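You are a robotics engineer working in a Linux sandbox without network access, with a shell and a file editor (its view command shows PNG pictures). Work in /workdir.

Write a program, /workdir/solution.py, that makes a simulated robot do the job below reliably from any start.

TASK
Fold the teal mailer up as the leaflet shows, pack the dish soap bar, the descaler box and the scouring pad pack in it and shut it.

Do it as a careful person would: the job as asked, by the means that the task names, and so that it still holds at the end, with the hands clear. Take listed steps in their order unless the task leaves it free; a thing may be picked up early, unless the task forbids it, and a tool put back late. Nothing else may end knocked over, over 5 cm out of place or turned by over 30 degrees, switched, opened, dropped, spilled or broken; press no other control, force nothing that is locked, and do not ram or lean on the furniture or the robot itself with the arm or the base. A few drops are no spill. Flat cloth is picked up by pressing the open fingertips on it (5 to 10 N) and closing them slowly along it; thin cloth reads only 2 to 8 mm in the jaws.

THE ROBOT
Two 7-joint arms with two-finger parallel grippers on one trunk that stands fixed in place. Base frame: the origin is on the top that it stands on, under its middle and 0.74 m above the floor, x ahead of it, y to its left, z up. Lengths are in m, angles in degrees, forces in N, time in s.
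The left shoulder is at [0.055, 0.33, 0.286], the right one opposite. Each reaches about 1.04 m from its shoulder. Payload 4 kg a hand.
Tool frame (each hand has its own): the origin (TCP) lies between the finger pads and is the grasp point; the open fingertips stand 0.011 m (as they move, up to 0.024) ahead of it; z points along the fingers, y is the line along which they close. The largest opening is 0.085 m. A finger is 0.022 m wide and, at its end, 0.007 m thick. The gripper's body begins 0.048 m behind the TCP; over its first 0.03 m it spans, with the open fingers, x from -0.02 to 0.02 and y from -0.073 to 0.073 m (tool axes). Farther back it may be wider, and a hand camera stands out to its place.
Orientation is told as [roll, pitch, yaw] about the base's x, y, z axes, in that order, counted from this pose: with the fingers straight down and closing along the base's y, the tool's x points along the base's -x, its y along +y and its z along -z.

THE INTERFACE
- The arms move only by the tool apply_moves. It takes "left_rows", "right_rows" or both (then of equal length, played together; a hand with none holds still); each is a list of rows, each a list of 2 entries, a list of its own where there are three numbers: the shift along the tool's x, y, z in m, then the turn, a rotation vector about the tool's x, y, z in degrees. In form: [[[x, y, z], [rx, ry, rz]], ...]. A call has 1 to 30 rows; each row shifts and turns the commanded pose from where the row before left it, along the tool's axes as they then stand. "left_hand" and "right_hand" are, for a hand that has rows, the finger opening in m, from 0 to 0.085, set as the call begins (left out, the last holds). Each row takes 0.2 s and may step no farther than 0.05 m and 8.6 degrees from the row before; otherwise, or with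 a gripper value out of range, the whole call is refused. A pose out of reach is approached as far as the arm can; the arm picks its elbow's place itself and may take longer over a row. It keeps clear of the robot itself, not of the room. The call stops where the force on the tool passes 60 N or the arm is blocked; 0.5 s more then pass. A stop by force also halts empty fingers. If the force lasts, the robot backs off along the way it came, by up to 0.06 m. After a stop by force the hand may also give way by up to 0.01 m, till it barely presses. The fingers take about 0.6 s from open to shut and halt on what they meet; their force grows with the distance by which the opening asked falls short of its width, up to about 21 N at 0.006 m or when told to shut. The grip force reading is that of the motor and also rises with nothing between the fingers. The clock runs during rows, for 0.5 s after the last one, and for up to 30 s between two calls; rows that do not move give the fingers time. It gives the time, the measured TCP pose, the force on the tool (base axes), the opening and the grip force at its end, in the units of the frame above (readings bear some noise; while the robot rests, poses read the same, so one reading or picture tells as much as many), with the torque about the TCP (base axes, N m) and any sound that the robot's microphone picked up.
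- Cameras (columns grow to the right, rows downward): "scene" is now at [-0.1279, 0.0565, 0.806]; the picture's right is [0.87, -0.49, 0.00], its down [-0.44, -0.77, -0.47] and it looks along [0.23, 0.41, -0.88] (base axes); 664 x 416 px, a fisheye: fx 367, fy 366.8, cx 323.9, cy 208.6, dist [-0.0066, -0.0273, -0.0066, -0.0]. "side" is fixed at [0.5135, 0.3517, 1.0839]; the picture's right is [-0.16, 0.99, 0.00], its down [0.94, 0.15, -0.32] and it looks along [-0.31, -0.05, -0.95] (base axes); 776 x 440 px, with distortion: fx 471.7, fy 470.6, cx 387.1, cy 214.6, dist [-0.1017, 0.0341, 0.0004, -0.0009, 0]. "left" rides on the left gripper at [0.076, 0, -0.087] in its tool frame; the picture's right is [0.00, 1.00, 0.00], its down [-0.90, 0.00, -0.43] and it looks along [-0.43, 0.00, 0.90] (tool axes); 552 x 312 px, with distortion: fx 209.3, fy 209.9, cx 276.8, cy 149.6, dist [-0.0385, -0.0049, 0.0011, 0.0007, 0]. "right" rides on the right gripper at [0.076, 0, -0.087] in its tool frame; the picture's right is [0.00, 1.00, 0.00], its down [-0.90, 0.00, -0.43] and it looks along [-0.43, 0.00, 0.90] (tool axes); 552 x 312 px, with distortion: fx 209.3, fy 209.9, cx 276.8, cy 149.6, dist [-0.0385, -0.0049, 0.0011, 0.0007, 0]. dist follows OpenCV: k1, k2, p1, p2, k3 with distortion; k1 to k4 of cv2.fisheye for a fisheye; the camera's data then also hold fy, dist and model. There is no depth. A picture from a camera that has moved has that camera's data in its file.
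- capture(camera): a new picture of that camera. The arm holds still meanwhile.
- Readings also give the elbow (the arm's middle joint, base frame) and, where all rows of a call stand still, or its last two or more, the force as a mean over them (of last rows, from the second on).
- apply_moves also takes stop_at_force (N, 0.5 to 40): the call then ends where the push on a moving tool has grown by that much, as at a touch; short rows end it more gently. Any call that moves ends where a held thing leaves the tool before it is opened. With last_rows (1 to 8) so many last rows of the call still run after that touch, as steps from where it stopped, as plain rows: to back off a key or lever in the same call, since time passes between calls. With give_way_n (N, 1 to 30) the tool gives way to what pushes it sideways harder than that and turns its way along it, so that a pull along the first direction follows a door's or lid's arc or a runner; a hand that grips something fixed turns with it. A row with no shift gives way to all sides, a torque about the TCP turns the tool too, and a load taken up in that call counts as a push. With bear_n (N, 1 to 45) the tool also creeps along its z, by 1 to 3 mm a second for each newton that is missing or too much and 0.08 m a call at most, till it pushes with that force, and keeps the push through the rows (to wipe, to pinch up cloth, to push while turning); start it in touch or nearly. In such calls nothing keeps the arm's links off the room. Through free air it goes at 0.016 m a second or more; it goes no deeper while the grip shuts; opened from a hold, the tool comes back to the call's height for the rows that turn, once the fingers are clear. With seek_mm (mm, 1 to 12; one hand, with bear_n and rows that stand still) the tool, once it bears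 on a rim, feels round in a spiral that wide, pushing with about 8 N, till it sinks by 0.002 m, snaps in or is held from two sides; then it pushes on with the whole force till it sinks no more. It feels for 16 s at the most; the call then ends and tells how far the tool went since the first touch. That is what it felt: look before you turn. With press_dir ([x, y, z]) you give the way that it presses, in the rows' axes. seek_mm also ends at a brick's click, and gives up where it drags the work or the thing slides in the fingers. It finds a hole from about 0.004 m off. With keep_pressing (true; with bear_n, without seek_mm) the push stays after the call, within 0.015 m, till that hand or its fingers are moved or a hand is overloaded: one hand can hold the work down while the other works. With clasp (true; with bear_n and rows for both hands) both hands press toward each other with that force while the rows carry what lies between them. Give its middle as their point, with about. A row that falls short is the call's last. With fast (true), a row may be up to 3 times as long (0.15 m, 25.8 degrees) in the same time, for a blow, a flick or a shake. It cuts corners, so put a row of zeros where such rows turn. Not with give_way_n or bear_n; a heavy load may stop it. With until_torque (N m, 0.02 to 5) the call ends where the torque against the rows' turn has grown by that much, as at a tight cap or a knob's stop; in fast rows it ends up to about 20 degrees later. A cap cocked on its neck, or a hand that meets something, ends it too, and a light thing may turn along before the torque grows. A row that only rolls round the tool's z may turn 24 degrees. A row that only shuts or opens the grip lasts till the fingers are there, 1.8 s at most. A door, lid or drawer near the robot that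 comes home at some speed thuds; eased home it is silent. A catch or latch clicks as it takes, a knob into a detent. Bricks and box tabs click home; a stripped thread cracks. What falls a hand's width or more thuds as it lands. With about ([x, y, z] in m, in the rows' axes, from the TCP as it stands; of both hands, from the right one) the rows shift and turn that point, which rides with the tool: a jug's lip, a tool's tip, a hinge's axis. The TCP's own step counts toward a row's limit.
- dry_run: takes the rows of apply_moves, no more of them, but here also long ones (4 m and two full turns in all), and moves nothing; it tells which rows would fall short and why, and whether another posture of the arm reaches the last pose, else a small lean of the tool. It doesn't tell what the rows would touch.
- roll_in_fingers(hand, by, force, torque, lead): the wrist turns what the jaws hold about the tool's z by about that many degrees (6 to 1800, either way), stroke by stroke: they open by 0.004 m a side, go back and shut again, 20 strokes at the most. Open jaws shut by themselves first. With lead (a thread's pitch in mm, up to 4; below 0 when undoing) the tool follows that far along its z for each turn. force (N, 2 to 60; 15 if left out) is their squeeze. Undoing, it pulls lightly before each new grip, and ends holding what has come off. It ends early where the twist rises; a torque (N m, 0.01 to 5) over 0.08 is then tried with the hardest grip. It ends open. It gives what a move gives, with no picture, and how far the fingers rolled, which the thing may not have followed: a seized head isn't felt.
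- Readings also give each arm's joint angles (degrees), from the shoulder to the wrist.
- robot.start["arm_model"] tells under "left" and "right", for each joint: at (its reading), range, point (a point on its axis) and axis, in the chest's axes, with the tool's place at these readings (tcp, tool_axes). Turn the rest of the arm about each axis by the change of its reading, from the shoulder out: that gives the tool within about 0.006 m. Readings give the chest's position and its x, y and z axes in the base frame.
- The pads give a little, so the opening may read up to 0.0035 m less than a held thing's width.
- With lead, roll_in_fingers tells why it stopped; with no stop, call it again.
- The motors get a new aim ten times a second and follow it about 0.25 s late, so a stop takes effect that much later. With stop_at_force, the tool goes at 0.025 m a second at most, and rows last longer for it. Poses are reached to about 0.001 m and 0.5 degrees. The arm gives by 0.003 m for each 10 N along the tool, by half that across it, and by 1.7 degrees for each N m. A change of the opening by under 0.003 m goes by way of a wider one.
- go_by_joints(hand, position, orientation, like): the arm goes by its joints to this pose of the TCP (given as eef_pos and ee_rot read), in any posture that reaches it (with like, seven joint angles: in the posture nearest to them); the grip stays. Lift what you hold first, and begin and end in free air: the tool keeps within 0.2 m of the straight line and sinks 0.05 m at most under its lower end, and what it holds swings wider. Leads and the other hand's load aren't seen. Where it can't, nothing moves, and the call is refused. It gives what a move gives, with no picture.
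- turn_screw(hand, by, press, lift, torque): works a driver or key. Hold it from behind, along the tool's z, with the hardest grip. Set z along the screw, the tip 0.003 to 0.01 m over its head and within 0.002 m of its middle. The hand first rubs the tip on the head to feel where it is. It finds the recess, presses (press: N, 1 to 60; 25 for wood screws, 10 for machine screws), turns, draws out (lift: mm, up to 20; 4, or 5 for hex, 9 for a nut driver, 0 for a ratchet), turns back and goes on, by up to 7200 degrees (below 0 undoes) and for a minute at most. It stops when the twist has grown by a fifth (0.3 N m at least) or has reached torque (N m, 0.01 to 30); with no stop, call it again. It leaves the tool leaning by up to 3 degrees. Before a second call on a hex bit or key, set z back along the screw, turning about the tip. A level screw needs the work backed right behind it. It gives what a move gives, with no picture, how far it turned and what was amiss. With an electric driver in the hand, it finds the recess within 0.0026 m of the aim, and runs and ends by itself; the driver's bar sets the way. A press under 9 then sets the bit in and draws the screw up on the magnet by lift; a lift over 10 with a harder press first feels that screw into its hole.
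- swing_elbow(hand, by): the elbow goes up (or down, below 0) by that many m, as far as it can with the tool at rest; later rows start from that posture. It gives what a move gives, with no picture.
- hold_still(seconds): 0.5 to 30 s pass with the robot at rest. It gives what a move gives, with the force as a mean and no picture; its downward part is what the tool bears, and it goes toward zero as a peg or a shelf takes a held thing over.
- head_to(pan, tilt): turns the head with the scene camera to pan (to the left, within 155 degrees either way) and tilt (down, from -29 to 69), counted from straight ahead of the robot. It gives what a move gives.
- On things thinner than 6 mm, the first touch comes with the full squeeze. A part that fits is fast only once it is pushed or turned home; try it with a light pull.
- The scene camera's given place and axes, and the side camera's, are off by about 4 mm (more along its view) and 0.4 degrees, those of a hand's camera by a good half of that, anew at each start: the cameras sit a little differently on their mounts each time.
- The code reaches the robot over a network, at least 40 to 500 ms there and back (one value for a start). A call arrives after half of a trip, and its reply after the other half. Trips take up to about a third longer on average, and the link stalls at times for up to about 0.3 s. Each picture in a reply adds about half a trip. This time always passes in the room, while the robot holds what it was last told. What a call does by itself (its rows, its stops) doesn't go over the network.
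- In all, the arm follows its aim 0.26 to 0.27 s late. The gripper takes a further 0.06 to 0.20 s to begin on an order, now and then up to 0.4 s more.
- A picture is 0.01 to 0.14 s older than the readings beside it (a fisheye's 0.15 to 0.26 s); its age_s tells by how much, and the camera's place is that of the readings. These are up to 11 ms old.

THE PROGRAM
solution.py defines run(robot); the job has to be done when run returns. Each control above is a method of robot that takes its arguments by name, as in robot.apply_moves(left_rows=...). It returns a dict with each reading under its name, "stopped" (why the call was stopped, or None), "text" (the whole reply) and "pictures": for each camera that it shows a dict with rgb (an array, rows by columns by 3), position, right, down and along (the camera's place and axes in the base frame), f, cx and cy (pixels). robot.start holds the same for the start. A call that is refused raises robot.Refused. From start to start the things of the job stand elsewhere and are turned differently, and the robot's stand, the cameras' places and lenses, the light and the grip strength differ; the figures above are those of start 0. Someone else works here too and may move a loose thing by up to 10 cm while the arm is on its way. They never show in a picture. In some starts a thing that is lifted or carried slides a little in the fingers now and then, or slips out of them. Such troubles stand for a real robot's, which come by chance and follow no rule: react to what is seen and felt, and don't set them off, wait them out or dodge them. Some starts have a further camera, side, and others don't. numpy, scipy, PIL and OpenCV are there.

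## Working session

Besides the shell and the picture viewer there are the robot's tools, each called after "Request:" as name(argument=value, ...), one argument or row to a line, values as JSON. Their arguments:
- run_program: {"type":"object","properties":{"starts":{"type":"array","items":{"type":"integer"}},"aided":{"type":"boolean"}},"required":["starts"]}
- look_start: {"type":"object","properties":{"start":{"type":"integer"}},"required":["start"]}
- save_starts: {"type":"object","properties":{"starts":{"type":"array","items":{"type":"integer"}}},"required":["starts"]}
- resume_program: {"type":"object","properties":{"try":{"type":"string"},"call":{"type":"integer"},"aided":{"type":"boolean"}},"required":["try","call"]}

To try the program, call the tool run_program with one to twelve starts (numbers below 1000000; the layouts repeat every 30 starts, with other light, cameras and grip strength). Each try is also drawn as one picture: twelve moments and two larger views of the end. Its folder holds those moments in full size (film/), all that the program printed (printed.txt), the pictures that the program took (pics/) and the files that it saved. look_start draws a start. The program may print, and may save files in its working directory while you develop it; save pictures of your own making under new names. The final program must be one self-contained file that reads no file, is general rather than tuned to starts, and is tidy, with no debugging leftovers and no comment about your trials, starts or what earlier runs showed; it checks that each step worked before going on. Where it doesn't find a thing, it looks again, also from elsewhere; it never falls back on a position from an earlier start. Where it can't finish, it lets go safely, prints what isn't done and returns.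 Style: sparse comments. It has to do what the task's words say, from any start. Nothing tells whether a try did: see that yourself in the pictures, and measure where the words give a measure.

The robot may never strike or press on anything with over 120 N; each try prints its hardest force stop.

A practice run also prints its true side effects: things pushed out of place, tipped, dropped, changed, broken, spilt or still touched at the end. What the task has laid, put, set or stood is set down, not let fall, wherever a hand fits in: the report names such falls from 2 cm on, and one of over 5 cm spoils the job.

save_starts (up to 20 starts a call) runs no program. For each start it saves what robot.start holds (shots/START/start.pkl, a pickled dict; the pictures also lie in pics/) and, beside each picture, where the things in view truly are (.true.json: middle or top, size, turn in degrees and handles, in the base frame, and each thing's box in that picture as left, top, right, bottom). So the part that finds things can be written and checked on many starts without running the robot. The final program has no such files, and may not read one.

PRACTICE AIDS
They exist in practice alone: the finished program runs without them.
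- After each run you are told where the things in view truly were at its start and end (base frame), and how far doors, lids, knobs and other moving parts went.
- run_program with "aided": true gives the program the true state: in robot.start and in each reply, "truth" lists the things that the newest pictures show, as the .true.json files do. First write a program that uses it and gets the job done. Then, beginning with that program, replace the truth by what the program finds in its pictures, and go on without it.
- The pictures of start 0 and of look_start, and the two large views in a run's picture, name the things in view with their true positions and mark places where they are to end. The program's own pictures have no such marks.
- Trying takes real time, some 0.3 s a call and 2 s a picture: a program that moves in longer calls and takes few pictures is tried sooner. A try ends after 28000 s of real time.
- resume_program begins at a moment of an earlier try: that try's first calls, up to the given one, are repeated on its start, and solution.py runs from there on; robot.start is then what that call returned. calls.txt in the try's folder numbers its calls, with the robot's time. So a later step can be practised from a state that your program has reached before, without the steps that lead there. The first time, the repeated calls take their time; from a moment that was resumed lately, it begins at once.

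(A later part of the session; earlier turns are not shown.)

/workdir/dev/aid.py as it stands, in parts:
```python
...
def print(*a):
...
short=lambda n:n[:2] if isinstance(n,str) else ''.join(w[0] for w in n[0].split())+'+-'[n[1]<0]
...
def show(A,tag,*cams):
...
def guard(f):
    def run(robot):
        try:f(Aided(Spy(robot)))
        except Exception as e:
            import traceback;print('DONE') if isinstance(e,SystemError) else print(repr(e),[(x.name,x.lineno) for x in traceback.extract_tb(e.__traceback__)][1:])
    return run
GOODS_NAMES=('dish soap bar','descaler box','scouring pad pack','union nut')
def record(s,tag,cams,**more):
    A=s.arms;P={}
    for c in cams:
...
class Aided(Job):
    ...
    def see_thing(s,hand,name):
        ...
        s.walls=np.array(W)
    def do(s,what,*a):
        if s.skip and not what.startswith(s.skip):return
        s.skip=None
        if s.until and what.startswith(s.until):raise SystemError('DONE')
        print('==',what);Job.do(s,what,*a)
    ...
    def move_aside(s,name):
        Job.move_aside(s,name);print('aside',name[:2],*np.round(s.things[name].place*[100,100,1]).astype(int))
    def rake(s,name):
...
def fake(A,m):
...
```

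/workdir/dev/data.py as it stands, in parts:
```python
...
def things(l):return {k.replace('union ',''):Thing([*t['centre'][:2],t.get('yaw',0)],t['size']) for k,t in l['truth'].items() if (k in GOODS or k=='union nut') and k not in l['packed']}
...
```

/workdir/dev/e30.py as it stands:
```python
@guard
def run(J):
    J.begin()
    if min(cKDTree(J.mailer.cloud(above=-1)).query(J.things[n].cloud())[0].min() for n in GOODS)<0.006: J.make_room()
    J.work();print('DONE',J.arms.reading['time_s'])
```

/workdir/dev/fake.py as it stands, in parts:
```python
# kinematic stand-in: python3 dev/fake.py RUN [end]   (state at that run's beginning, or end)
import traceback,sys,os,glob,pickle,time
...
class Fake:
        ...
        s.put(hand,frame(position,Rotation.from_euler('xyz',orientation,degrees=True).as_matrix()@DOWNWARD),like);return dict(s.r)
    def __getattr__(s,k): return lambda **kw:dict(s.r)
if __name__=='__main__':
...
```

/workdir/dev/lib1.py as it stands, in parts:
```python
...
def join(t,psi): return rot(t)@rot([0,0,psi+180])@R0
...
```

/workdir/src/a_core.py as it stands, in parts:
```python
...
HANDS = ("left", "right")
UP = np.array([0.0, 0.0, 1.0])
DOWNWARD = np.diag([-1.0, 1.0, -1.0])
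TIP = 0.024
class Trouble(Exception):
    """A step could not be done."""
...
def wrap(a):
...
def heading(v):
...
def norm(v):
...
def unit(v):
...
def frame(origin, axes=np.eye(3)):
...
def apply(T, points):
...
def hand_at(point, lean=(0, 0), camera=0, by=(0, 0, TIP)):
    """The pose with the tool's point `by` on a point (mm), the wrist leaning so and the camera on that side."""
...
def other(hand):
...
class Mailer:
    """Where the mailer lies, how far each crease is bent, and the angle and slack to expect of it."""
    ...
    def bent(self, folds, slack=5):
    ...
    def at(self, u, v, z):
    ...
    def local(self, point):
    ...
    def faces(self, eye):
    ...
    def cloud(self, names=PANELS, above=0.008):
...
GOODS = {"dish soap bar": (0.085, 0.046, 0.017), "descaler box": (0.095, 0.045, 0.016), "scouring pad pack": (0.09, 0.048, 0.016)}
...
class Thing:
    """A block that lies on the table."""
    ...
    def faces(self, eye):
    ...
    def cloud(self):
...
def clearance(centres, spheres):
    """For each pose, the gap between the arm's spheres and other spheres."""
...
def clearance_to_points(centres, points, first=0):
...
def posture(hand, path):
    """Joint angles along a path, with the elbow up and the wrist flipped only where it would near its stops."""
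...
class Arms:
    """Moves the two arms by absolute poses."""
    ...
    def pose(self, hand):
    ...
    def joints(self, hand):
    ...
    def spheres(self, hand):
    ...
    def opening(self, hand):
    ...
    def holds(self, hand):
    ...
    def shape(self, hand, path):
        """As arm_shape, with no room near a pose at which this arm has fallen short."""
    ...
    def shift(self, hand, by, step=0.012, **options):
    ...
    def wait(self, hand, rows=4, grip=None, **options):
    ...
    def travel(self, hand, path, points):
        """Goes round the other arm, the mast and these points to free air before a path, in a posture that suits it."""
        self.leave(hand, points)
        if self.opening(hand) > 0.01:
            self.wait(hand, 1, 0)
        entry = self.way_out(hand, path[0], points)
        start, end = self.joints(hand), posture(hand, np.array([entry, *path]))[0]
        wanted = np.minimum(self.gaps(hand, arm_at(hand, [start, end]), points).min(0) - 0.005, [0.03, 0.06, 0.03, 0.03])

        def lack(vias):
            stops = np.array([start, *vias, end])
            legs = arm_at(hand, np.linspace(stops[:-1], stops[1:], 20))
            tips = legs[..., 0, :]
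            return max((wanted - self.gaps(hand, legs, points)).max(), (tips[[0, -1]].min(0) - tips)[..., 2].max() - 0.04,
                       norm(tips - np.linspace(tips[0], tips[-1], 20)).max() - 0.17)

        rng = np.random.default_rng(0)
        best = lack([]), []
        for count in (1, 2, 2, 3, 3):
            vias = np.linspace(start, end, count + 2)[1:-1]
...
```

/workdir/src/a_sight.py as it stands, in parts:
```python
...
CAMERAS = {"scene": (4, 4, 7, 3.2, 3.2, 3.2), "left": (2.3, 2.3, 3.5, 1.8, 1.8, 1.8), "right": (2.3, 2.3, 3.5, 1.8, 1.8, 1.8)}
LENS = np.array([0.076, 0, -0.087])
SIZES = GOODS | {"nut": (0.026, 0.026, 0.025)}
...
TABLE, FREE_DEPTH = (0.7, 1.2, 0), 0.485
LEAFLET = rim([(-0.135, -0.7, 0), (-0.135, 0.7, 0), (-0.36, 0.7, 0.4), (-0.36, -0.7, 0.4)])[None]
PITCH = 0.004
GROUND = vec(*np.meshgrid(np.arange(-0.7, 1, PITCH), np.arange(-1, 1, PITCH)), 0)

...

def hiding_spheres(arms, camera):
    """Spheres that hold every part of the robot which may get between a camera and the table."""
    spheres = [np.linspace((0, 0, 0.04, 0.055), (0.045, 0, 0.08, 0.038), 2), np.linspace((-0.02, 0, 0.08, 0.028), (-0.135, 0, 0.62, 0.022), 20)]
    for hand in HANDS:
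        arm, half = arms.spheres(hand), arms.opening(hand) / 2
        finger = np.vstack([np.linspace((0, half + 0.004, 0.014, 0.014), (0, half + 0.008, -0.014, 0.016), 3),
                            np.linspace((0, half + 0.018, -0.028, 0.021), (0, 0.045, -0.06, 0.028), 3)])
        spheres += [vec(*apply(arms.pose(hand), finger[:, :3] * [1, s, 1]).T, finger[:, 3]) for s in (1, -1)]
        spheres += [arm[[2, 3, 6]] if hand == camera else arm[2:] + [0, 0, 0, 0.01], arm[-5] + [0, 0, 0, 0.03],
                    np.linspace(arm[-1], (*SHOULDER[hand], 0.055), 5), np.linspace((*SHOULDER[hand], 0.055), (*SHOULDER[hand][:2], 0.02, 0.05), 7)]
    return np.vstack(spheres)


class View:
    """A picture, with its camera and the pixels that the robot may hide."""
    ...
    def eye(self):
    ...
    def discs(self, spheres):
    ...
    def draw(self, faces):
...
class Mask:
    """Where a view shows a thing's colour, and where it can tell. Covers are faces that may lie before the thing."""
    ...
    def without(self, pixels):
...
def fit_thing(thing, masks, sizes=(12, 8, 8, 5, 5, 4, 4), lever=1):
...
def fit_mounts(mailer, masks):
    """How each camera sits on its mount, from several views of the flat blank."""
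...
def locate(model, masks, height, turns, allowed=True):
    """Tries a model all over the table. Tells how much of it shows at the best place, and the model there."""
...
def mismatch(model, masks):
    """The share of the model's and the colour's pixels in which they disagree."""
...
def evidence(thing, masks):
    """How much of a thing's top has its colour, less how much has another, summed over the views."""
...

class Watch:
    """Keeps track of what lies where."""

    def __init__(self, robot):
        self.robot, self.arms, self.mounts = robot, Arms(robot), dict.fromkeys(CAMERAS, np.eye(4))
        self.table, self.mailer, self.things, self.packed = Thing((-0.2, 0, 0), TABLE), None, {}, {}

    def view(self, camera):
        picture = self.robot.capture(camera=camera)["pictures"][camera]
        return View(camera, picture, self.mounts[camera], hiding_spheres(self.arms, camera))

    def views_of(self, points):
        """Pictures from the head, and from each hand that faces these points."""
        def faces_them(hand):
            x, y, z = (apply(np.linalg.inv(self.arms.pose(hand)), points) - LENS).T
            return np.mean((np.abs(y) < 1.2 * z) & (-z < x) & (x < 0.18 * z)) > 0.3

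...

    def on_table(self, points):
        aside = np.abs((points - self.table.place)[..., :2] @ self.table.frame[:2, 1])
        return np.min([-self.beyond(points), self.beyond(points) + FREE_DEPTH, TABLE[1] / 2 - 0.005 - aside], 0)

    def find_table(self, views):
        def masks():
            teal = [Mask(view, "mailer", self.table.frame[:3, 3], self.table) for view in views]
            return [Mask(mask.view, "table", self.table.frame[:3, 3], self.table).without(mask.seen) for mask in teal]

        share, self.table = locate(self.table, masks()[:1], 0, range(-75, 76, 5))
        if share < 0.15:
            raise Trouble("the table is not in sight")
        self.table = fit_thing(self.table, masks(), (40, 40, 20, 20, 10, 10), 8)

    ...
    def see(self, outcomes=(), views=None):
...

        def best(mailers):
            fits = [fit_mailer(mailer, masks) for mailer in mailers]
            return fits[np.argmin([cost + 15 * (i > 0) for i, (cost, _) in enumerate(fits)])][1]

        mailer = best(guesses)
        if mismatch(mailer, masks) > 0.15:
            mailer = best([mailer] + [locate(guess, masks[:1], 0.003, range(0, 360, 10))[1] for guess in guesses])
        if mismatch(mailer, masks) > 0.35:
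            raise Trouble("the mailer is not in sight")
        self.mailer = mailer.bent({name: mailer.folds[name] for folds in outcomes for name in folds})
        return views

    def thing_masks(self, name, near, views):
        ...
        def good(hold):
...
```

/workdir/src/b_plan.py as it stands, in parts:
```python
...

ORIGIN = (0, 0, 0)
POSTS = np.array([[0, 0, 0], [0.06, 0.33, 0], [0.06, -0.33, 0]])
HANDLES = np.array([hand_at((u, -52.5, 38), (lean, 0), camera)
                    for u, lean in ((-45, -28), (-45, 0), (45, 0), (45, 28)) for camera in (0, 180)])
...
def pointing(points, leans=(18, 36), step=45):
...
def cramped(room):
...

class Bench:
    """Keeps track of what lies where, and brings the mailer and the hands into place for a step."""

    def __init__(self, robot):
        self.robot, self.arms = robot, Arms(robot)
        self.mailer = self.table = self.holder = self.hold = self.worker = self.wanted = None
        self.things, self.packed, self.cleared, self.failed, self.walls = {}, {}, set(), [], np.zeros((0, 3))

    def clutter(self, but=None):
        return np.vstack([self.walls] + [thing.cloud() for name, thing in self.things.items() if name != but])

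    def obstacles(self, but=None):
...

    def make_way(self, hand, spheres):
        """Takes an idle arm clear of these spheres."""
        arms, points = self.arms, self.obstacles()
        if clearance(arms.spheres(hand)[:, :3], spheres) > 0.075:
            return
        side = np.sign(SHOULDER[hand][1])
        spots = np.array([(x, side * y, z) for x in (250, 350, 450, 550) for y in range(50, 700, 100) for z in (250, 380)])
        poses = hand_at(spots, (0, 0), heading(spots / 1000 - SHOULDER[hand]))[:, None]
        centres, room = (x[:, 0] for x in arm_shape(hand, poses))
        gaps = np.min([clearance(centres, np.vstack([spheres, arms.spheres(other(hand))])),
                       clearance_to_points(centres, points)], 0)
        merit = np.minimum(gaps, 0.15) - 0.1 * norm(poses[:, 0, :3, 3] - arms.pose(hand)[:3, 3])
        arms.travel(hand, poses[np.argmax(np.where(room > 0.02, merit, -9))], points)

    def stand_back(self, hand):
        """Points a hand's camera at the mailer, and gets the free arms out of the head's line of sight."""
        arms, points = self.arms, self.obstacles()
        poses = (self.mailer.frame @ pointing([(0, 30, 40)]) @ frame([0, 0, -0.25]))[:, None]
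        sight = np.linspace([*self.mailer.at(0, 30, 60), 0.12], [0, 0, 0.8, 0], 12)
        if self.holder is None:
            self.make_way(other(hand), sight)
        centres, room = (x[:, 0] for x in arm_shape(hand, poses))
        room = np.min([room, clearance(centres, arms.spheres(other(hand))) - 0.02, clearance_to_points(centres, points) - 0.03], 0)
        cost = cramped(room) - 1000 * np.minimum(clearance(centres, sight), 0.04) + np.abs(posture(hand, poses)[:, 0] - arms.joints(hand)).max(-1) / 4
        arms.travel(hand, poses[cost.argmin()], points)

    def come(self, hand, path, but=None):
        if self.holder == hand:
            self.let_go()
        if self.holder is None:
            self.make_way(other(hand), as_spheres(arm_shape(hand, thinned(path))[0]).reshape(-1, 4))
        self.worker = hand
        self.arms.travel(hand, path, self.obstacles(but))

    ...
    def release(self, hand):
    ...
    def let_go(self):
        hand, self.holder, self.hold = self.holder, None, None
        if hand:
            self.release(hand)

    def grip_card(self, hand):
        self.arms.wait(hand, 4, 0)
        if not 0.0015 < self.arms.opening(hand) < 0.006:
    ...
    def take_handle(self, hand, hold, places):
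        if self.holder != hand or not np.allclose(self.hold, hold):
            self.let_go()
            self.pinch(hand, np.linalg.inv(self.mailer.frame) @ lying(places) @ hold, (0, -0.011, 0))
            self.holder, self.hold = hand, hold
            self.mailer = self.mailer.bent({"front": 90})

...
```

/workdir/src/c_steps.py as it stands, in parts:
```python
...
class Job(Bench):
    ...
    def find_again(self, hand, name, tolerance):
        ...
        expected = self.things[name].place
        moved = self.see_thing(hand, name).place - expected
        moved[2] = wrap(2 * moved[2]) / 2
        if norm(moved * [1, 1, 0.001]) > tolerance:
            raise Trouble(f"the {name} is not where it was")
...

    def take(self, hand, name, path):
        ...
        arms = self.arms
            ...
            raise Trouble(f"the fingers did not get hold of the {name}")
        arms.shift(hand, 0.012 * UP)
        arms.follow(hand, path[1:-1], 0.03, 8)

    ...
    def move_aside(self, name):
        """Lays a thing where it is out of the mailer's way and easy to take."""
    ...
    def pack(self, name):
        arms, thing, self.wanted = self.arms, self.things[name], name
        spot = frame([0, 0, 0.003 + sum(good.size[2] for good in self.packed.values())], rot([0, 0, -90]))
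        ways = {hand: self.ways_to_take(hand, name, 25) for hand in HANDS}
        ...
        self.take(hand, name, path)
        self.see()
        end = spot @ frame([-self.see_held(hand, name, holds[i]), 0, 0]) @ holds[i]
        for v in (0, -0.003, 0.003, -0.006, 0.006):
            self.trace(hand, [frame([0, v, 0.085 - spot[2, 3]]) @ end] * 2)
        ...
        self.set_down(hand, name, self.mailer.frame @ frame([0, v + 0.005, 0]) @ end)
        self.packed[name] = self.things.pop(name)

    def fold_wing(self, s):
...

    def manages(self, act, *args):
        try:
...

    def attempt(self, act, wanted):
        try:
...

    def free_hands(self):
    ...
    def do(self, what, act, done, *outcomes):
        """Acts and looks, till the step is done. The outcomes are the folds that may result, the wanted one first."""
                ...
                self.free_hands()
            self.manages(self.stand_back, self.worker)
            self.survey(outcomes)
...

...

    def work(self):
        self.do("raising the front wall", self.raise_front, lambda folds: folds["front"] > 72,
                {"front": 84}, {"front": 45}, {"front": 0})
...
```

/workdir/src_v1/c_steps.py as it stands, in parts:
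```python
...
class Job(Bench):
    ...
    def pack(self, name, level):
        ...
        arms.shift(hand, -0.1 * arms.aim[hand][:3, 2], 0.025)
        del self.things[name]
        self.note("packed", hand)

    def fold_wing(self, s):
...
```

```bash
cd /workdir && cp -r src /tmp/src_aided && cp dev/aid.py dev/aid_truth.py && python3 - <<'E'
s=open('src/a_core.py').read()
s=s.replace('''UP = np.array([0.0, 0.0, 1.0])
''','''ORIGIN = (0, 0, 0)
UP = np.array([0.0, 0.0, 1.0])
''')
s=s.replace('''            self.wait(hand, 1, 0)
        entry =''','''            self.wait(hand, 1, 0)
        if self.opening(hand) > 0.0015:
            self.wait(hand, 3, 0)
        if self.holds(hand):
            self.wait(hand, 3, 0.06)
            self.shift(hand, 0.06 * UP)
            raise Trouble(f"the {hand} fingers shut on something")
        entry =''')
open('src/a_core.py','w').write(s)

s=open('src/a_sight.py').read()
s=s.replace('''PITCH = 0.004
''','''WALLS = np.array([(x, np.interp(z, [0.1, 0.25], [0.62, 0.585]), z) for x in np.arange(-0.32, 0.78, 0.03) for z in np.arange(0, 0.8, 0.03)]
                 + [(-0.135 - 0.3 * z, y, z) for y in np.arange(-0.6, 0.61, 0.02) for z in np.arange(0, 0.4, 0.04)]
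                 + [(x, -0.595, 0) for x in np.arange(-0.32, 0.43, 0.02)])
PITCH = 0.004
''',1)
a=s.index('class Watch:');b=s.index('    def view(self, camera)')
s=s[:a]+'''class Watch:
    """Keeps track of what lies where."""

    def __init__(self, robot):
        self.robot, self.arms, self.mounts = robot, Arms(robot), dict.fromkeys(CAMERAS, np.eye(4))
        self.table, self.walls = Thing((-0.2, 0, 0), TABLE), np.zeros((0, 3))
        self.mailer, self.things, self.packed = Mailer(ORIGIN), {}, []

'''+s[b:]
a=s.index('    def find_table');b=s.index('        def best(mailers)')
s=s[:a]+'''    def find_table(self):
        def masks():
            teal, wood = (Mask(view, name, ORIGIN, self.table) for name in ("mailer", "table"))
            return [wood.without(teal.seen)]

        view = self.view("scene")
        share, table = locate(self.table, masks(), 0, range(-75, 76, 5))
        if share < 0.15:
            raise Trouble("the table is not in sight")
        self.table = table
        self.table = fit_thing(table, masks(), (40, 40, 20, 20, 10, 10), 8)
        self.walls = apply(self.table.frame, WALLS)

    def stack(self, *more):
        """The packed goods as one block."""
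        return Thing(self.mailer.place, (0.048, 0.095, 0.003 + sum(GOODS[name][2] for name in (*self.packed, *more))))

    def mailer_masks(self, views, carried=()):
        covers = [thing.faces(None) for thing in (*self.things.values(), *carried, *[self.stack()][:len(self.packed)])]
        return [Mask(view, "mailer", self.mailer.at(0, 40, 30), self.table, covers) for view in views]

    def see(self, outcomes=(), views=None, carried=()):
        """Finds the mailer, in its expected shape unless one of these outcomes fits clearly better."""
        masks = self.mailer_masks(views or self.views_of(self.mailer.cloud(above=-1)), carried)
        expected = {name: self.mailer.folds[name] for folds in outcomes for name in folds}
        guesses = [self.mailer.bent(folds, 12) for folds in [expected] + [folds for folds in outcomes if folds != expected]]

'''+s[b:]
s=s.replace('''            return fits[np.argmin([cost + 15 * (i > 0) for i, (cost, _) in enumerate(fits)])][1]

        mailer = best(guesses)
        if mismatch(mailer, masks) > 0.15:
            mailer = best([mailer] + [locate(guess, masks[:1], 0.003, range(0, 360, 10))[1] for guess in guesses])
        if mismatch(mailer, masks) > 0.35:
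            raise Trouble("the mailer is not in sight")
        self.mailer = mailer.bent({name: mailer.folds[name] for folds in outcomes for name in folds})
        return views
''','''            return min([(0.92 * fits[0][0] - 30, fits[0][1])] + fits[1:], key=lambda fit: fit[0])[1]

        mailer = best(guesses)
        if mismatch(mailer, masks) > 0.12:
            mailer = best([mailer, best([locate(guess, masks[:1], 0.003, range(0, 360, 10))[1] for guess in guesses])])
        if mismatch(mailer, masks) > 0.3:
            raise Trouble("the mailer is not in sight")
        self.mailer = mailer.bent({name: mailer.folds[name] for name in expected})
''')
open('src/a_sight.py','w').write(s)

s=open('src/b_plan.py').read()
s=s.replace('''ORIGIN = (0, 0, 0)
POSTS = np.array([[0, 0, 0], [0.06, 0.33, 0], [0.06, -0.33, 0]])
''','''HOMES = {"left": hand_at((420, 280, 330)), "right": hand_at((420, -300, 330))}
LOOKOUTS = np.array([(0.1, 0.4, 0), (0.1, 0.1, 0), (0.1, -0.3, 0), (-0.05, 0.5, 0), (-0.05, 0.2, 0), (-0.05, -0.2, 0), (0.3, 0, 0)])
''')
a=s.index('class Bench:');b=s.index('    def clutter')
s=s[:a]+'''class Bench(Watch):
    """Brings the mailer and the hands into place for a look or a step."""

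    def __init__(self, robot):
        super().__init__(robot)
        self.holder = self.hold = self.wanted = None
        self.doing, self.worker, self.cleared, self.failed = "looking round", "right", set(), []

    def manages(self, act, *args):
        try:
            act(*args)
        except Trouble as trouble:
            print(f"{self.doing}: {trouble}")
            return False
        return True

'''+s[b:]
a=s.index('    def on_table');b=s.index('    def make_way')
s=s[:a]+s[b:]
a=s.index('    def stand_back');b=s.index('    def come(')
s=s[:a]+'''    def look_at(self, hand, point, distance=0.25, merit=lambda poses: 0):
        """Points a hand's camera at a point, and gets the free arms out of the head's line of sight."""
        arms, points = self.arms, self.obstacles()
        poses = (frame(point) @ pointing([ORIGIN], (18, 35, 50)) @ frame([0, 0, -distance]))[:, None]
        sight = np.linspace([*point, 0.12], [-0.1, 0, 0.8, 0], 12)
        if self.holder is None:
            self.manages(self.make_way, other(hand), sight)
        centres, room = (x[:, 0] for x in arms.shape(hand, poses))
        room = np.min([room, clearance(centres, arms.spheres(other(hand))) - 0.02, clearance_to_points(centres, points) - 0.03], 0)
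        cost = cramped(room) - 600 * np.minimum(clearance(centres, sight), 0.04) + np.abs(posture(hand, poses)[:, 0] - arms.joints(hand)).max(-1) / 4
        poses, cost = poses[room > 0], cost[room > 0]
        for path in poses[np.argsort(cost - merit(poses[:, 0]))[:3]]:
            if self.manages(arms.travel, hand, path, points):
                return

    def stand_back(self, hand, outcomes=()):
        """Looks at the mailer from where the first outcome differs from the others."""
        def contrast(poses):
            view, counts = self.view(hand), []
            for view.pose in poses @ np.linalg.inv(self.arms.pose(hand)) @ view.pose:
                free = ~view.discs(hiding_spheres(self.arms, None, [other(hand)]))
                first, *others = (view.draw(self.mailer.bent(folds).faces(view.eye)) & free for folds in outcomes)
                counts.append([np.count_nonzero((first ^ image)[:len(image) // 2]) for image in others])
            return np.array([100 * np.mean(np.minimum(count, 500) / 500) for count in counts])

        self.look_at(hand, self.mailer.at(0, 30, 40), 0.25, *[contrast][:len(outcomes)])

    def calibrate(self):
        """Looks at the flat blank from several sides to learn how the cameras sit."""
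        def novelty(poses):
            return np.min([90 * norm(poses[:, :3, 0] - pose[:3, 0]) for pose in taken], 0)

        for _ in range(3):
            self.see(views=[self.view("scene")])
            before, views = self.mailer, [self.view(camera) for camera in CAMERAS]
            for hand in HANDS:
                taken = [self.arms.pose(hand)]
                for distance in (0.3, 0.17, 0.27):
                    self.look_at(hand, before.at(0, 40, 0), distance, novelty)
                    taken.append(self.arms.pose(hand))
                    views.append(self.view(hand))
            views.append(self.view("scene"))
            self.see(views=views[-1:])
            if self.mailer.distance(before.place) < 0.005:
                break
        self.mounts = fit_mounts(self.mailer, self.mailer_masks(views))

    def accounts_for(self, name, views):
        if name == self.wanted and name not in self.things:
            if evidence(self.stack(name), self.thing_masks(name, self.mailer.at(0, 0, 0), views)) > 0.3:
                self.packed.append(name)
        if name not in self.packed and self.find(name, views) and name == self.wanted:
            if (np.abs(self.mailer.local(self.things[name].frame[:3, 3])[:2]) < (80, 45)).all():
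                del self.things[name]
                self.packed.append(name)
        return name in self.packed or name in self.things

    def survey(self, outcomes=()):
        """Finds the mailer and the loose things, from further places if need be."""
        views = self.views_of(self.mailer.cloud(above=-1))
        for point in apply(self.table.frame, LOOKOUTS):
            if self.manages(self.see, outcomes, views):
                self.find("nut", views)
                if all([self.accounts_for(name, views) for name in GOODS if name not in self.packed]):
                    return
            self.manages(self.let_go)
            hand = HANDS[int(point[1] < 0)]
            self.look_at(hand, point)
            views = [self.view("scene"), self.view(hand), *views[:6]]
        raise Trouble("the mailer or one of the goods cannot be found")

    def take_stock(self):
        self.robot.head_to(pan=0, tilt=69)
        self.manages(self.find_table)
        for hand in sorted(HANDS, key=lambda hand: abs(self.arms.pose(hand)[1, 3])):
            self.manages(self.arms.travel, hand, [HOMES[hand]], self.walls)
        self.find_table()
        self.survey()
        self.calibrate()
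        self.find_table()
        self.survey()

'''+s[b:]
s=s.replace('''        if hand:
            self.release(hand)
''','''        if hand:
            self.release(hand)
            if self.mailer.folds["front"] == 90:
                self.mailer = self.mailer.bent({"front": 85}, 3)
''')
s=s.replace('self.mailer.bent({"front": 90})','self.mailer.bent({"front": 90}, 0)')
open('src/b_plan.py','w').write(s)

s=open('src/c_steps.py').read()
a=s.index('    def manages');b=s.index('    def attempt')
s=s[:a]+s[b:]
s=s.replace("self.manages(self.stand_back, self.worker)","self.stand_back(self.worker, outcomes)")
s=s.replace('''        moved = self.see_thing(hand, name).place - expected
''','''        if not self.find(name, [self.view("scene"), self.view(hand)]):
            raise Trouble(f"the {name} has gone")
        moved = self.things[name].place - expected
''')
s=s.replace('''        arms.shift(hand, 0.012 * UP)
''','''        del self.things[name]
        arms.shift(hand, 0.012 * UP)
''')
s=s.replace("frame([0, 0, 0.003 + sum(good.size[2] for good in self.packed.values())], rot","frame(self.stack().size * UP, rot")
s=s.replace('''        self.see()
        end = spot @ frame([-self.see_held(hand, name, holds[i]), 0, 0]) @ holds[i]
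''','''        hold, good = self.see_held(hand, name, holds[i])
        self.see(carried=[good])
        end = spot @ hold
''')
s=s.replace('''        self.packed[name] = self.things.pop(name)
''','')
s=s.replace('''    def work(self):
''','''    def blank_is_free(self, folds=None):
        blank = cKDTree(self.mailer.cloud(above=-1))
        return all(blank.query(self.things[name].cloud())[0].min() > 0.006 for name in GOODS)

    def work(self):
        self.take_stock()
        if not self.blank_is_free():
            self.do("clearing the blank", self.make_room, self.blank_is_free)
''')
s+='''

def run(robot):
    job = Job(robot)
    if not job.manages(job.work):
        job.free_hands()
        print(f"Not done: {job.doing} and the steps after it.")
'''
open('src/c_steps.py','w').write(s)

s=open('dev/aid.py').read()
a=s.index("GOODS_NAMES=");b=s.index("    def do(s,what")
s=s[:a]+'''def truth_things(r):return {k.replace('union ',''):Thing([*t['centre'][:2],t.get('yaw',0)],t['size']) for k,t in r.T.items() if k in GOODS or k=='union nut'}
def off(m,t):return np.r_[(m.place-t.place)[:2]@t.frame[:2,:2]*1e3,wrap(m.place[2]-t.place[2])]
def record(s,tag,views,**more):
    V=[dict(camera=v.camera,picture=dict(v.picture,rgb=cv2.imencode('.png',v.picture['rgb'])[1]),reading=v.reading) for v in views]
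    pickle.dump(dict(tag=tag,n=s.robot.n,doing=s.doing,views=V,truth=s.robot.T,**more,**s.state()),open('looks.pkl','ab'))
class Aided(Job):
    skip=until=None
    def __init__(s,r):
        Job.__init__(s,r);s.fake=type(r._r).__name__=='Fake'
    def state(s):
        return dict(mailer=(s.mailer.place,s.mailer.folds,s.mailer.expected),mounts=s.mounts,table=s.table.place,things={k:t.place for k,t in s.things.items()},packed=list(s.packed),holder=s.holder,hold=s.hold,worker=s.worker,wanted=s.wanted,asked=dict(s.arms.asked))
    def restore(s,d):
        s.mailer=Mailer(*d['mailer']);s.table=Thing(d['table'],TABLE);s.walls=apply(s.table.frame,WALLS);s.things={k:Thing(p,SIZES[k]) for k,p in d['things'].items()};s.arms.asked=d['asked']
        for k in('mounts','packed','holder','hold','worker','wanted'):setattr(s,k,d[k])
    def note(s,tag,*cams):
        fake(s.arms,s.mailer);return show(s.arms,tag,*cams[:bool(s.robot.T)])
    def view(s,c):
        if s.fake:return View(c,s.robot._r.picture(c),np.eye(4),hiding_spheres(s.arms,c))
        v=Job.view(s,c);v.reading={a:b for a,b in s.arms.reading.items() if a not in('pictures','truth','text')};return v
    def see(s,outcomes=(),views=None,carried=()):
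        if s.fake:return
        views=views or s.views_of(s.mailer.cloud(above=-1));record(s,'see',views,outcomes=outcomes)
        Job.see(s,outcomes,views,carried);m=s.mailer;tag='  see '+''.join(v.camera[0] for v in views)+' %.2f'%mismatch(m,s.mailer_masks(views,carried))
        if outcomes:tag=tag[1:]+' {'+' '.join('%s=%.0f'%(short(k),m.folds[k]) for k in outcomes[0])+'}'
        if 'teal mailer' in s.robot.T:show(s.arms,tag+' e%.0f,%.0f,%.0f'%tuple(off(m,s.robot.mailer())))
        else:print(tag,'#%d t%.0f M%.0f,%.0f,%.0f'%(s.robot.n,s.arms.reading['time_s'],*m.place*[1e3,1e3,1]))
    def find(s,name,views):
        if s.fake:
            if name not in s.things:s.packed.append(name)
            return name in s.things
        last=s.things.get(name)
        if len(views)==2 and name==s.wanted:record(s,'thing',views,name=name)
        ok=Job.find(s,name,views);t=truth_things(s.robot).get(name)
        if not ok:print('lost',name)
        elif not last or norm(off(s.things[name],last)[:2])>15:print('found',name[:3],*np.round(s.things[name].place*[1e3,1e3,1]).astype(int),'e%.0f'%norm(off(s.things[name],t)[:2]) if t else '')
        return ok
    def see_held(s,hand,name,hold):
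        if s.fake:return hold,None
        h,g=Job.see_held(s,hand,name,hold);print('held %.1f'%(1e3*(h-hold)[0,3]),np.round(1e3*apply(np.linalg.inv(g.frame),[s.robot.T[name]['centre']])[0],1) if name in s.robot.T else '');return h,g
    def mailer_masks(s,views,carried=()):
        if len(views)==10:record(s,'calib',views)
        return Job.mailer_masks(s,views,carried)
    def calibrate(s):
        Job.calibrate(s)
        if s.fake:s.mounts=dict.fromkeys(CAMERAS,np.eye(4))
    def find_table(s):
        n=truth_things(s.robot).get('nut')
        if n:n=n.place[:2];d=unit([1,-1 if min(abs(n[0]-x) for x in(.31,.36,.41))>.002 else 0]);t=Thing([*(n-d*.275-np.array([-d[1],d[0]])*.235),heading(d)],TABLE)
        if s.fake:s.table=t;s.walls=apply(t.frame,WALLS);s.mailer=s.robot.mailer();s.things=truth_things(s.robot);return
        Job.find_table(s);print('table',np.round(off(s.table,t),1) if n is not None else s.table.place)
'''+s[b:]
s=s.replace("Job.move_aside(s,name);print('aside',name[:2],","Job.move_aside(s,name);print('aside',name[:2],")
open('dev/aid.py','w').write(s)

s=open('src/a_sight.py').read()
s=s.replace("def hiding_spheres(arms, camera):","def hiding_spheres(arms, camera, hands=HANDS):").replace("    for hand in HANDS:\n        arm, half","    for hand in hands:\n        arm, half")
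open('src/a_sight.py','w').write(s)
s=open('dev/fake.py').read()
s=s.replace("    def __getattr__","""    def picture(s,c):
        T=frame(s.r[c+'_eef_pos'],Rotation.from_euler('xyz',s.r[c+'_ee_rot'],degrees=True).as_matrix()@DOWNWARD) if c in HANDS else frame([0,0,.8],DOWNWARD);R=T[:3,:3]
        return dict(rgb=np.full((312,552,3),50,np.uint8),position=apply(T,[LENS])[0],right=R@[0,1,0],down=R@[-.903,0,-.43],along=R@[-.43,0,.903],f=209,fy=209,cx=276,cy=150,dist=[-.04,0,0,0,0],model='x')
    def __getattr__""")
open('dev/fake.py','w').write(s)
open('dev/e30.py','w').write('''@guard
def run(J):
    if J.manages(J.work):print('DONE',J.arms.reading['time_s'])
    else:J.free_hands();print('NOT DONE')
''')
open('dev/e34.py','w').write('''@guard
def run(J):
    J.take_stock();print('DONE',J.arms.reading['time_s'])
''')
E
cat dev/fsum.py; dev/mk e34; export OMP_NUM_THREADS=1 OPENBLAS_NUM_THREADS=1; dev/fk "*range(15)" "*range(15,30)" "tr '\n' ' '"
```

```text
import sys,re
o=[];last=None
for l in sys.stdin:
    l=l.strip()
    if l.startswith('=='):w=l.split();o.append('|'+w[1][:2]+w[3][:2])
    elif l.startswith('carry'):o.append('c')
    elif l.startswith('drag'):o.append('d')
    elif l.startswith('set_up'):
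        k=l.split(']')[0]
        if k!=last or o[-1][0]=='|':o.append(l.split()[1].upper()+str(round(1000*float(l.split(']')[1].split()[0]))))
        last=k
    else:o.append('<'+l[:110]+'>')
print(' '.join(o))
0 AttributeError("'View' object has no attribute 'reading'") [('run', 1843), ('take_stock', 977), ('calibrate', 1805), ('calibrate', 944), ('mailer_masks', 1802), ('record', 1765)] 1 AttributeError("'View' object has no attribute 'reading'") [('run', 1843), ('take_stock', 977), ('calibrate', 1805), ('calibrate', 944), ('mailer_masks', 1802), ('record', 1765)] 2 AttributeError("'View' object has no attribute 'reading'") [('run', 1843), ('take_stock', 977), ('calibrate', 1805), ('calibrate', 944), ('mailer_masks', 1802), ('record', 1765)] 3 AttributeError("'View' object has no attribute 'reading'") [('run', 1843), ('take_stock', 977), ('calibrate', 1805), ('calibrate', 944), ('mailer_masks', 1802), ('record', 1765)] 4 AttributeError("'View' object has no attribute 'reading'") [('run', 1843), ('take_stock', 977), ('calibrate', 1805), ('calibrate', 944), ('mailer_masks', 1802), ('record', 1765)] 5 AttributeError("'View' object has no attribute 'reading'") [('run', 1843), ('take_stock', 977), ('calibrate', 1805), ('calibrate', 944), ('mailer_masks', 1802), ('record', 1765)] 6 AttributeError("'View' object has no attribute 'reading'") [('run', 1843), ('take_stock', 977), ('calibrate', 1805), ('calibrate', 944), ('mailer_masks', 1802), ('record', 1765)] 7 AttributeError("'View' object has no attribute 'reading'") [('run', 1843), ('take_stock', 977), ('calibrate', 1805), ('calibrate', 944), ('mailer_masks', 1802), ('record', 1765)] 8 AttributeError("'View' object has no attribute 'reading'") [('run', 1843), ('take_stock', 977), ('calibrate', 1805), ('calibrate', 944), ('mailer_masks',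 1802), ('record', 1765)] 9 AttributeError("'View' object has no attribute 'reading'") [('run', 1843), ('take_stock', 977), ('calibrate', 1805), ('calibrate', 944), ('mailer_masks', 1802), ('record', 1765)] 10 AttributeError("'View' object has no attribute 'reading'") [('run', 1843), ('take_stock', 977), ('calibrate', 1805), ('calibrate', 944), ('mailer_masks', 1802), ('record', 1765)] 11 AttributeError("'View' object has no attribute 'reading'") [('run', 1843), ('take_stock', 977), ('calibrate', 1805), ('calibrate', 944), ('mailer_masks', 1802), ('record', 1765)] 12 AttributeError("'View' object has no attribute 'reading'") [('run', 1843), ('take_stock', 977), ('calibrate', 1805), ('calibrate', 944), ('mailer_masks', 1802), ('record', 1765)] 13 AttributeError("'View' object has no attribute 'reading'") [('run', 1843), ('take_stock', 977), ('calibrate', 1805), ('calibrate', 944), ('mailer_masks', 1802), ('record', 1765)] 14 AttributeError("'View' object has no attribute 'reading'") [('run', 1843), ('take_stock', 977), ('calibrate', 1805), ('calibrate', 944), ('mailer_masks', 1802), ('record', 1765)] 18.0 s
15 AttributeError("'View' object has no attribute 'reading'") [('run', 1843), ('take_stock', 977), ('calibrate', 1805), ('calibrate', 944), ('mailer_masks', 1802), ('record', 1765)] 16 AttributeError("'View' object has no attribute 'reading'") [('run', 1843), ('take_stock', 977), ('calibrate', 1805), ('calibrate', 944), ('mailer_masks', 1802), ('record', 1765)] 17 AttributeError("'View' object has no attribute 'reading'") [('run', 1843), ('take_stock', 977), ('calibrate', 1805), ('calibrate', 944), ('mailer_masks', 1802), ('record', 1765)] 18 AttributeError("'View' object has no attribute 'reading'") [('run', 1843), ('take_stock', 977), ('calibrate', 1805), ('calibrate',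 944), ('mailer_masks', 1802), ('record', 1765)] 19 AttributeError("'View' object has no attribute 'reading'") [('run', 1843), ('take_stock', 977), ('calibrate', 1805), ('calibrate', 944), ('mailer_masks', 1802), ('record', 1765)] 20 AttributeError("'View' object has no attribute 'reading'") [('run', 1843), ('take_stock', 977), ('calibrate', 1805), ('calibrate', 944), ('mailer_masks', 1802), ('record', 1765)] 21 AttributeError("'View' object has no attribute 'reading'") [('run', 1843), ('take_stock', 977), ('calibrate', 1805), ('calibrate', 944), ('mailer_masks', 1802), ('record', 1765)] 22 AttributeError("'View' object has no attribute 'reading'") [('run', 1843), ('take_stock', 977), ('calibrate', 1805), ('calibrate', 944), ('mailer_masks', 1802), ('record', 1765)] 23 AttributeError("'View' object has no attribute 'reading'") [('run', 1843), ('take_stock', 977), ('calibrate', 1805), ('calibrate', 944), ('mailer_masks', 1802), ('record', 1765)] 24 AttributeError("'View' object has no attribute 'reading'") [('run', 1843), ('take_stock', 977), ('calibrate', 1805), ('calibrate', 944), ('mailer_masks', 1802), ('record', 1765)] 25 AttributeError("'View' object has no attribute 'reading'") [('run', 1843), ('take_stock', 977), ('calibrate', 1805), ('calibrate', 944), ('mailer_masks', 1802), ('record', 1765)] 26 AttributeError("'View' object has no attribute 'reading'") [('run', 1843), ('take_stock', 977), ('calibrate', 1805), ('calibrate', 944), ('mailer_masks', 1802), ('record', 1765)] 27 AttributeError("'View' object has no attribute 'reading'") [('run', 1843), ('take_stock', 977), ('calibrate', 1805), ('calibrate', 944), ('mailer_masks', 1802), ('record', 1765)] 28 AttributeError("'View' object has no attribute 'reading'") [('run', 1843), ('take_stock', 977), ('calibrate', 1805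), ('calibrate', 944), ('mailer_masks', 1802), ('record', 1765)] 29 AttributeError("'View' object has no attribute 'reading'") [('run', 1843), ('take_stock', 977), ('calibrate', 1805), ('calibrate', 944), ('mailer_masks', 1802), ('record', 1765)] 14.9 s
```

```bash
cd /workdir && python3 - <<'E'
s=open('dev/aid.py').read()
s=s.replace("def record(s,tag,views,**more):\n","def record(s,tag,views,**more):\n    if s.fake:return\n")
open('dev/aid.py','w').write(s)
s=open('src/b_plan.py').read()
s=s.replace("def survey(self, outcomes=()):","def survey(self, outcomes=(), needed=GOODS):")
s=s.replace('''                self.find("nut", views)
                if all([self.accounts_for(name, views) for name in GOODS if name not in self.packed]):
                    return
''','''                if {name for name in SIZES if name in self.packed or self.accounts_for(name, views)} >= needed.keys():
                    return
''')
s=s.replace('raise Trouble("the mailer or one of the goods cannot be found")','raise Trouble("not everything can be found")')
s=s.replace('''        self.find_table()
        self.survey()

''','''        self.find_table()
        if not self.manages(self.survey, (), SIZES):
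            self.survey()

''')
open('src/b_plan.py','w').write(s)
E
dev/mk e34; export OMP_NUM_THREADS=1 OPENBLAS_NUM_THREADS=1; dev/fk "*range(15)" "*range(15,30)" "tr '\n' ' '" | sed 's/DONE 0.0/ok/g' | cut -c1-1500
```

```text
0 ok 1 ok 2 ok 3 ok 4 ok 5 ok 6 ok 7 ok 8 ok 9 ok 10 ok 11 ok 12 ok 13 ok 14 ok 34.7 s
15 ok 16 ok 17 ok 18 ok 19 ok 20 ok 21 ok 22 ok 23 ok 24 ok 25 ok 26 ok 27 ok 28 ok 29 ok 30.7 s
```

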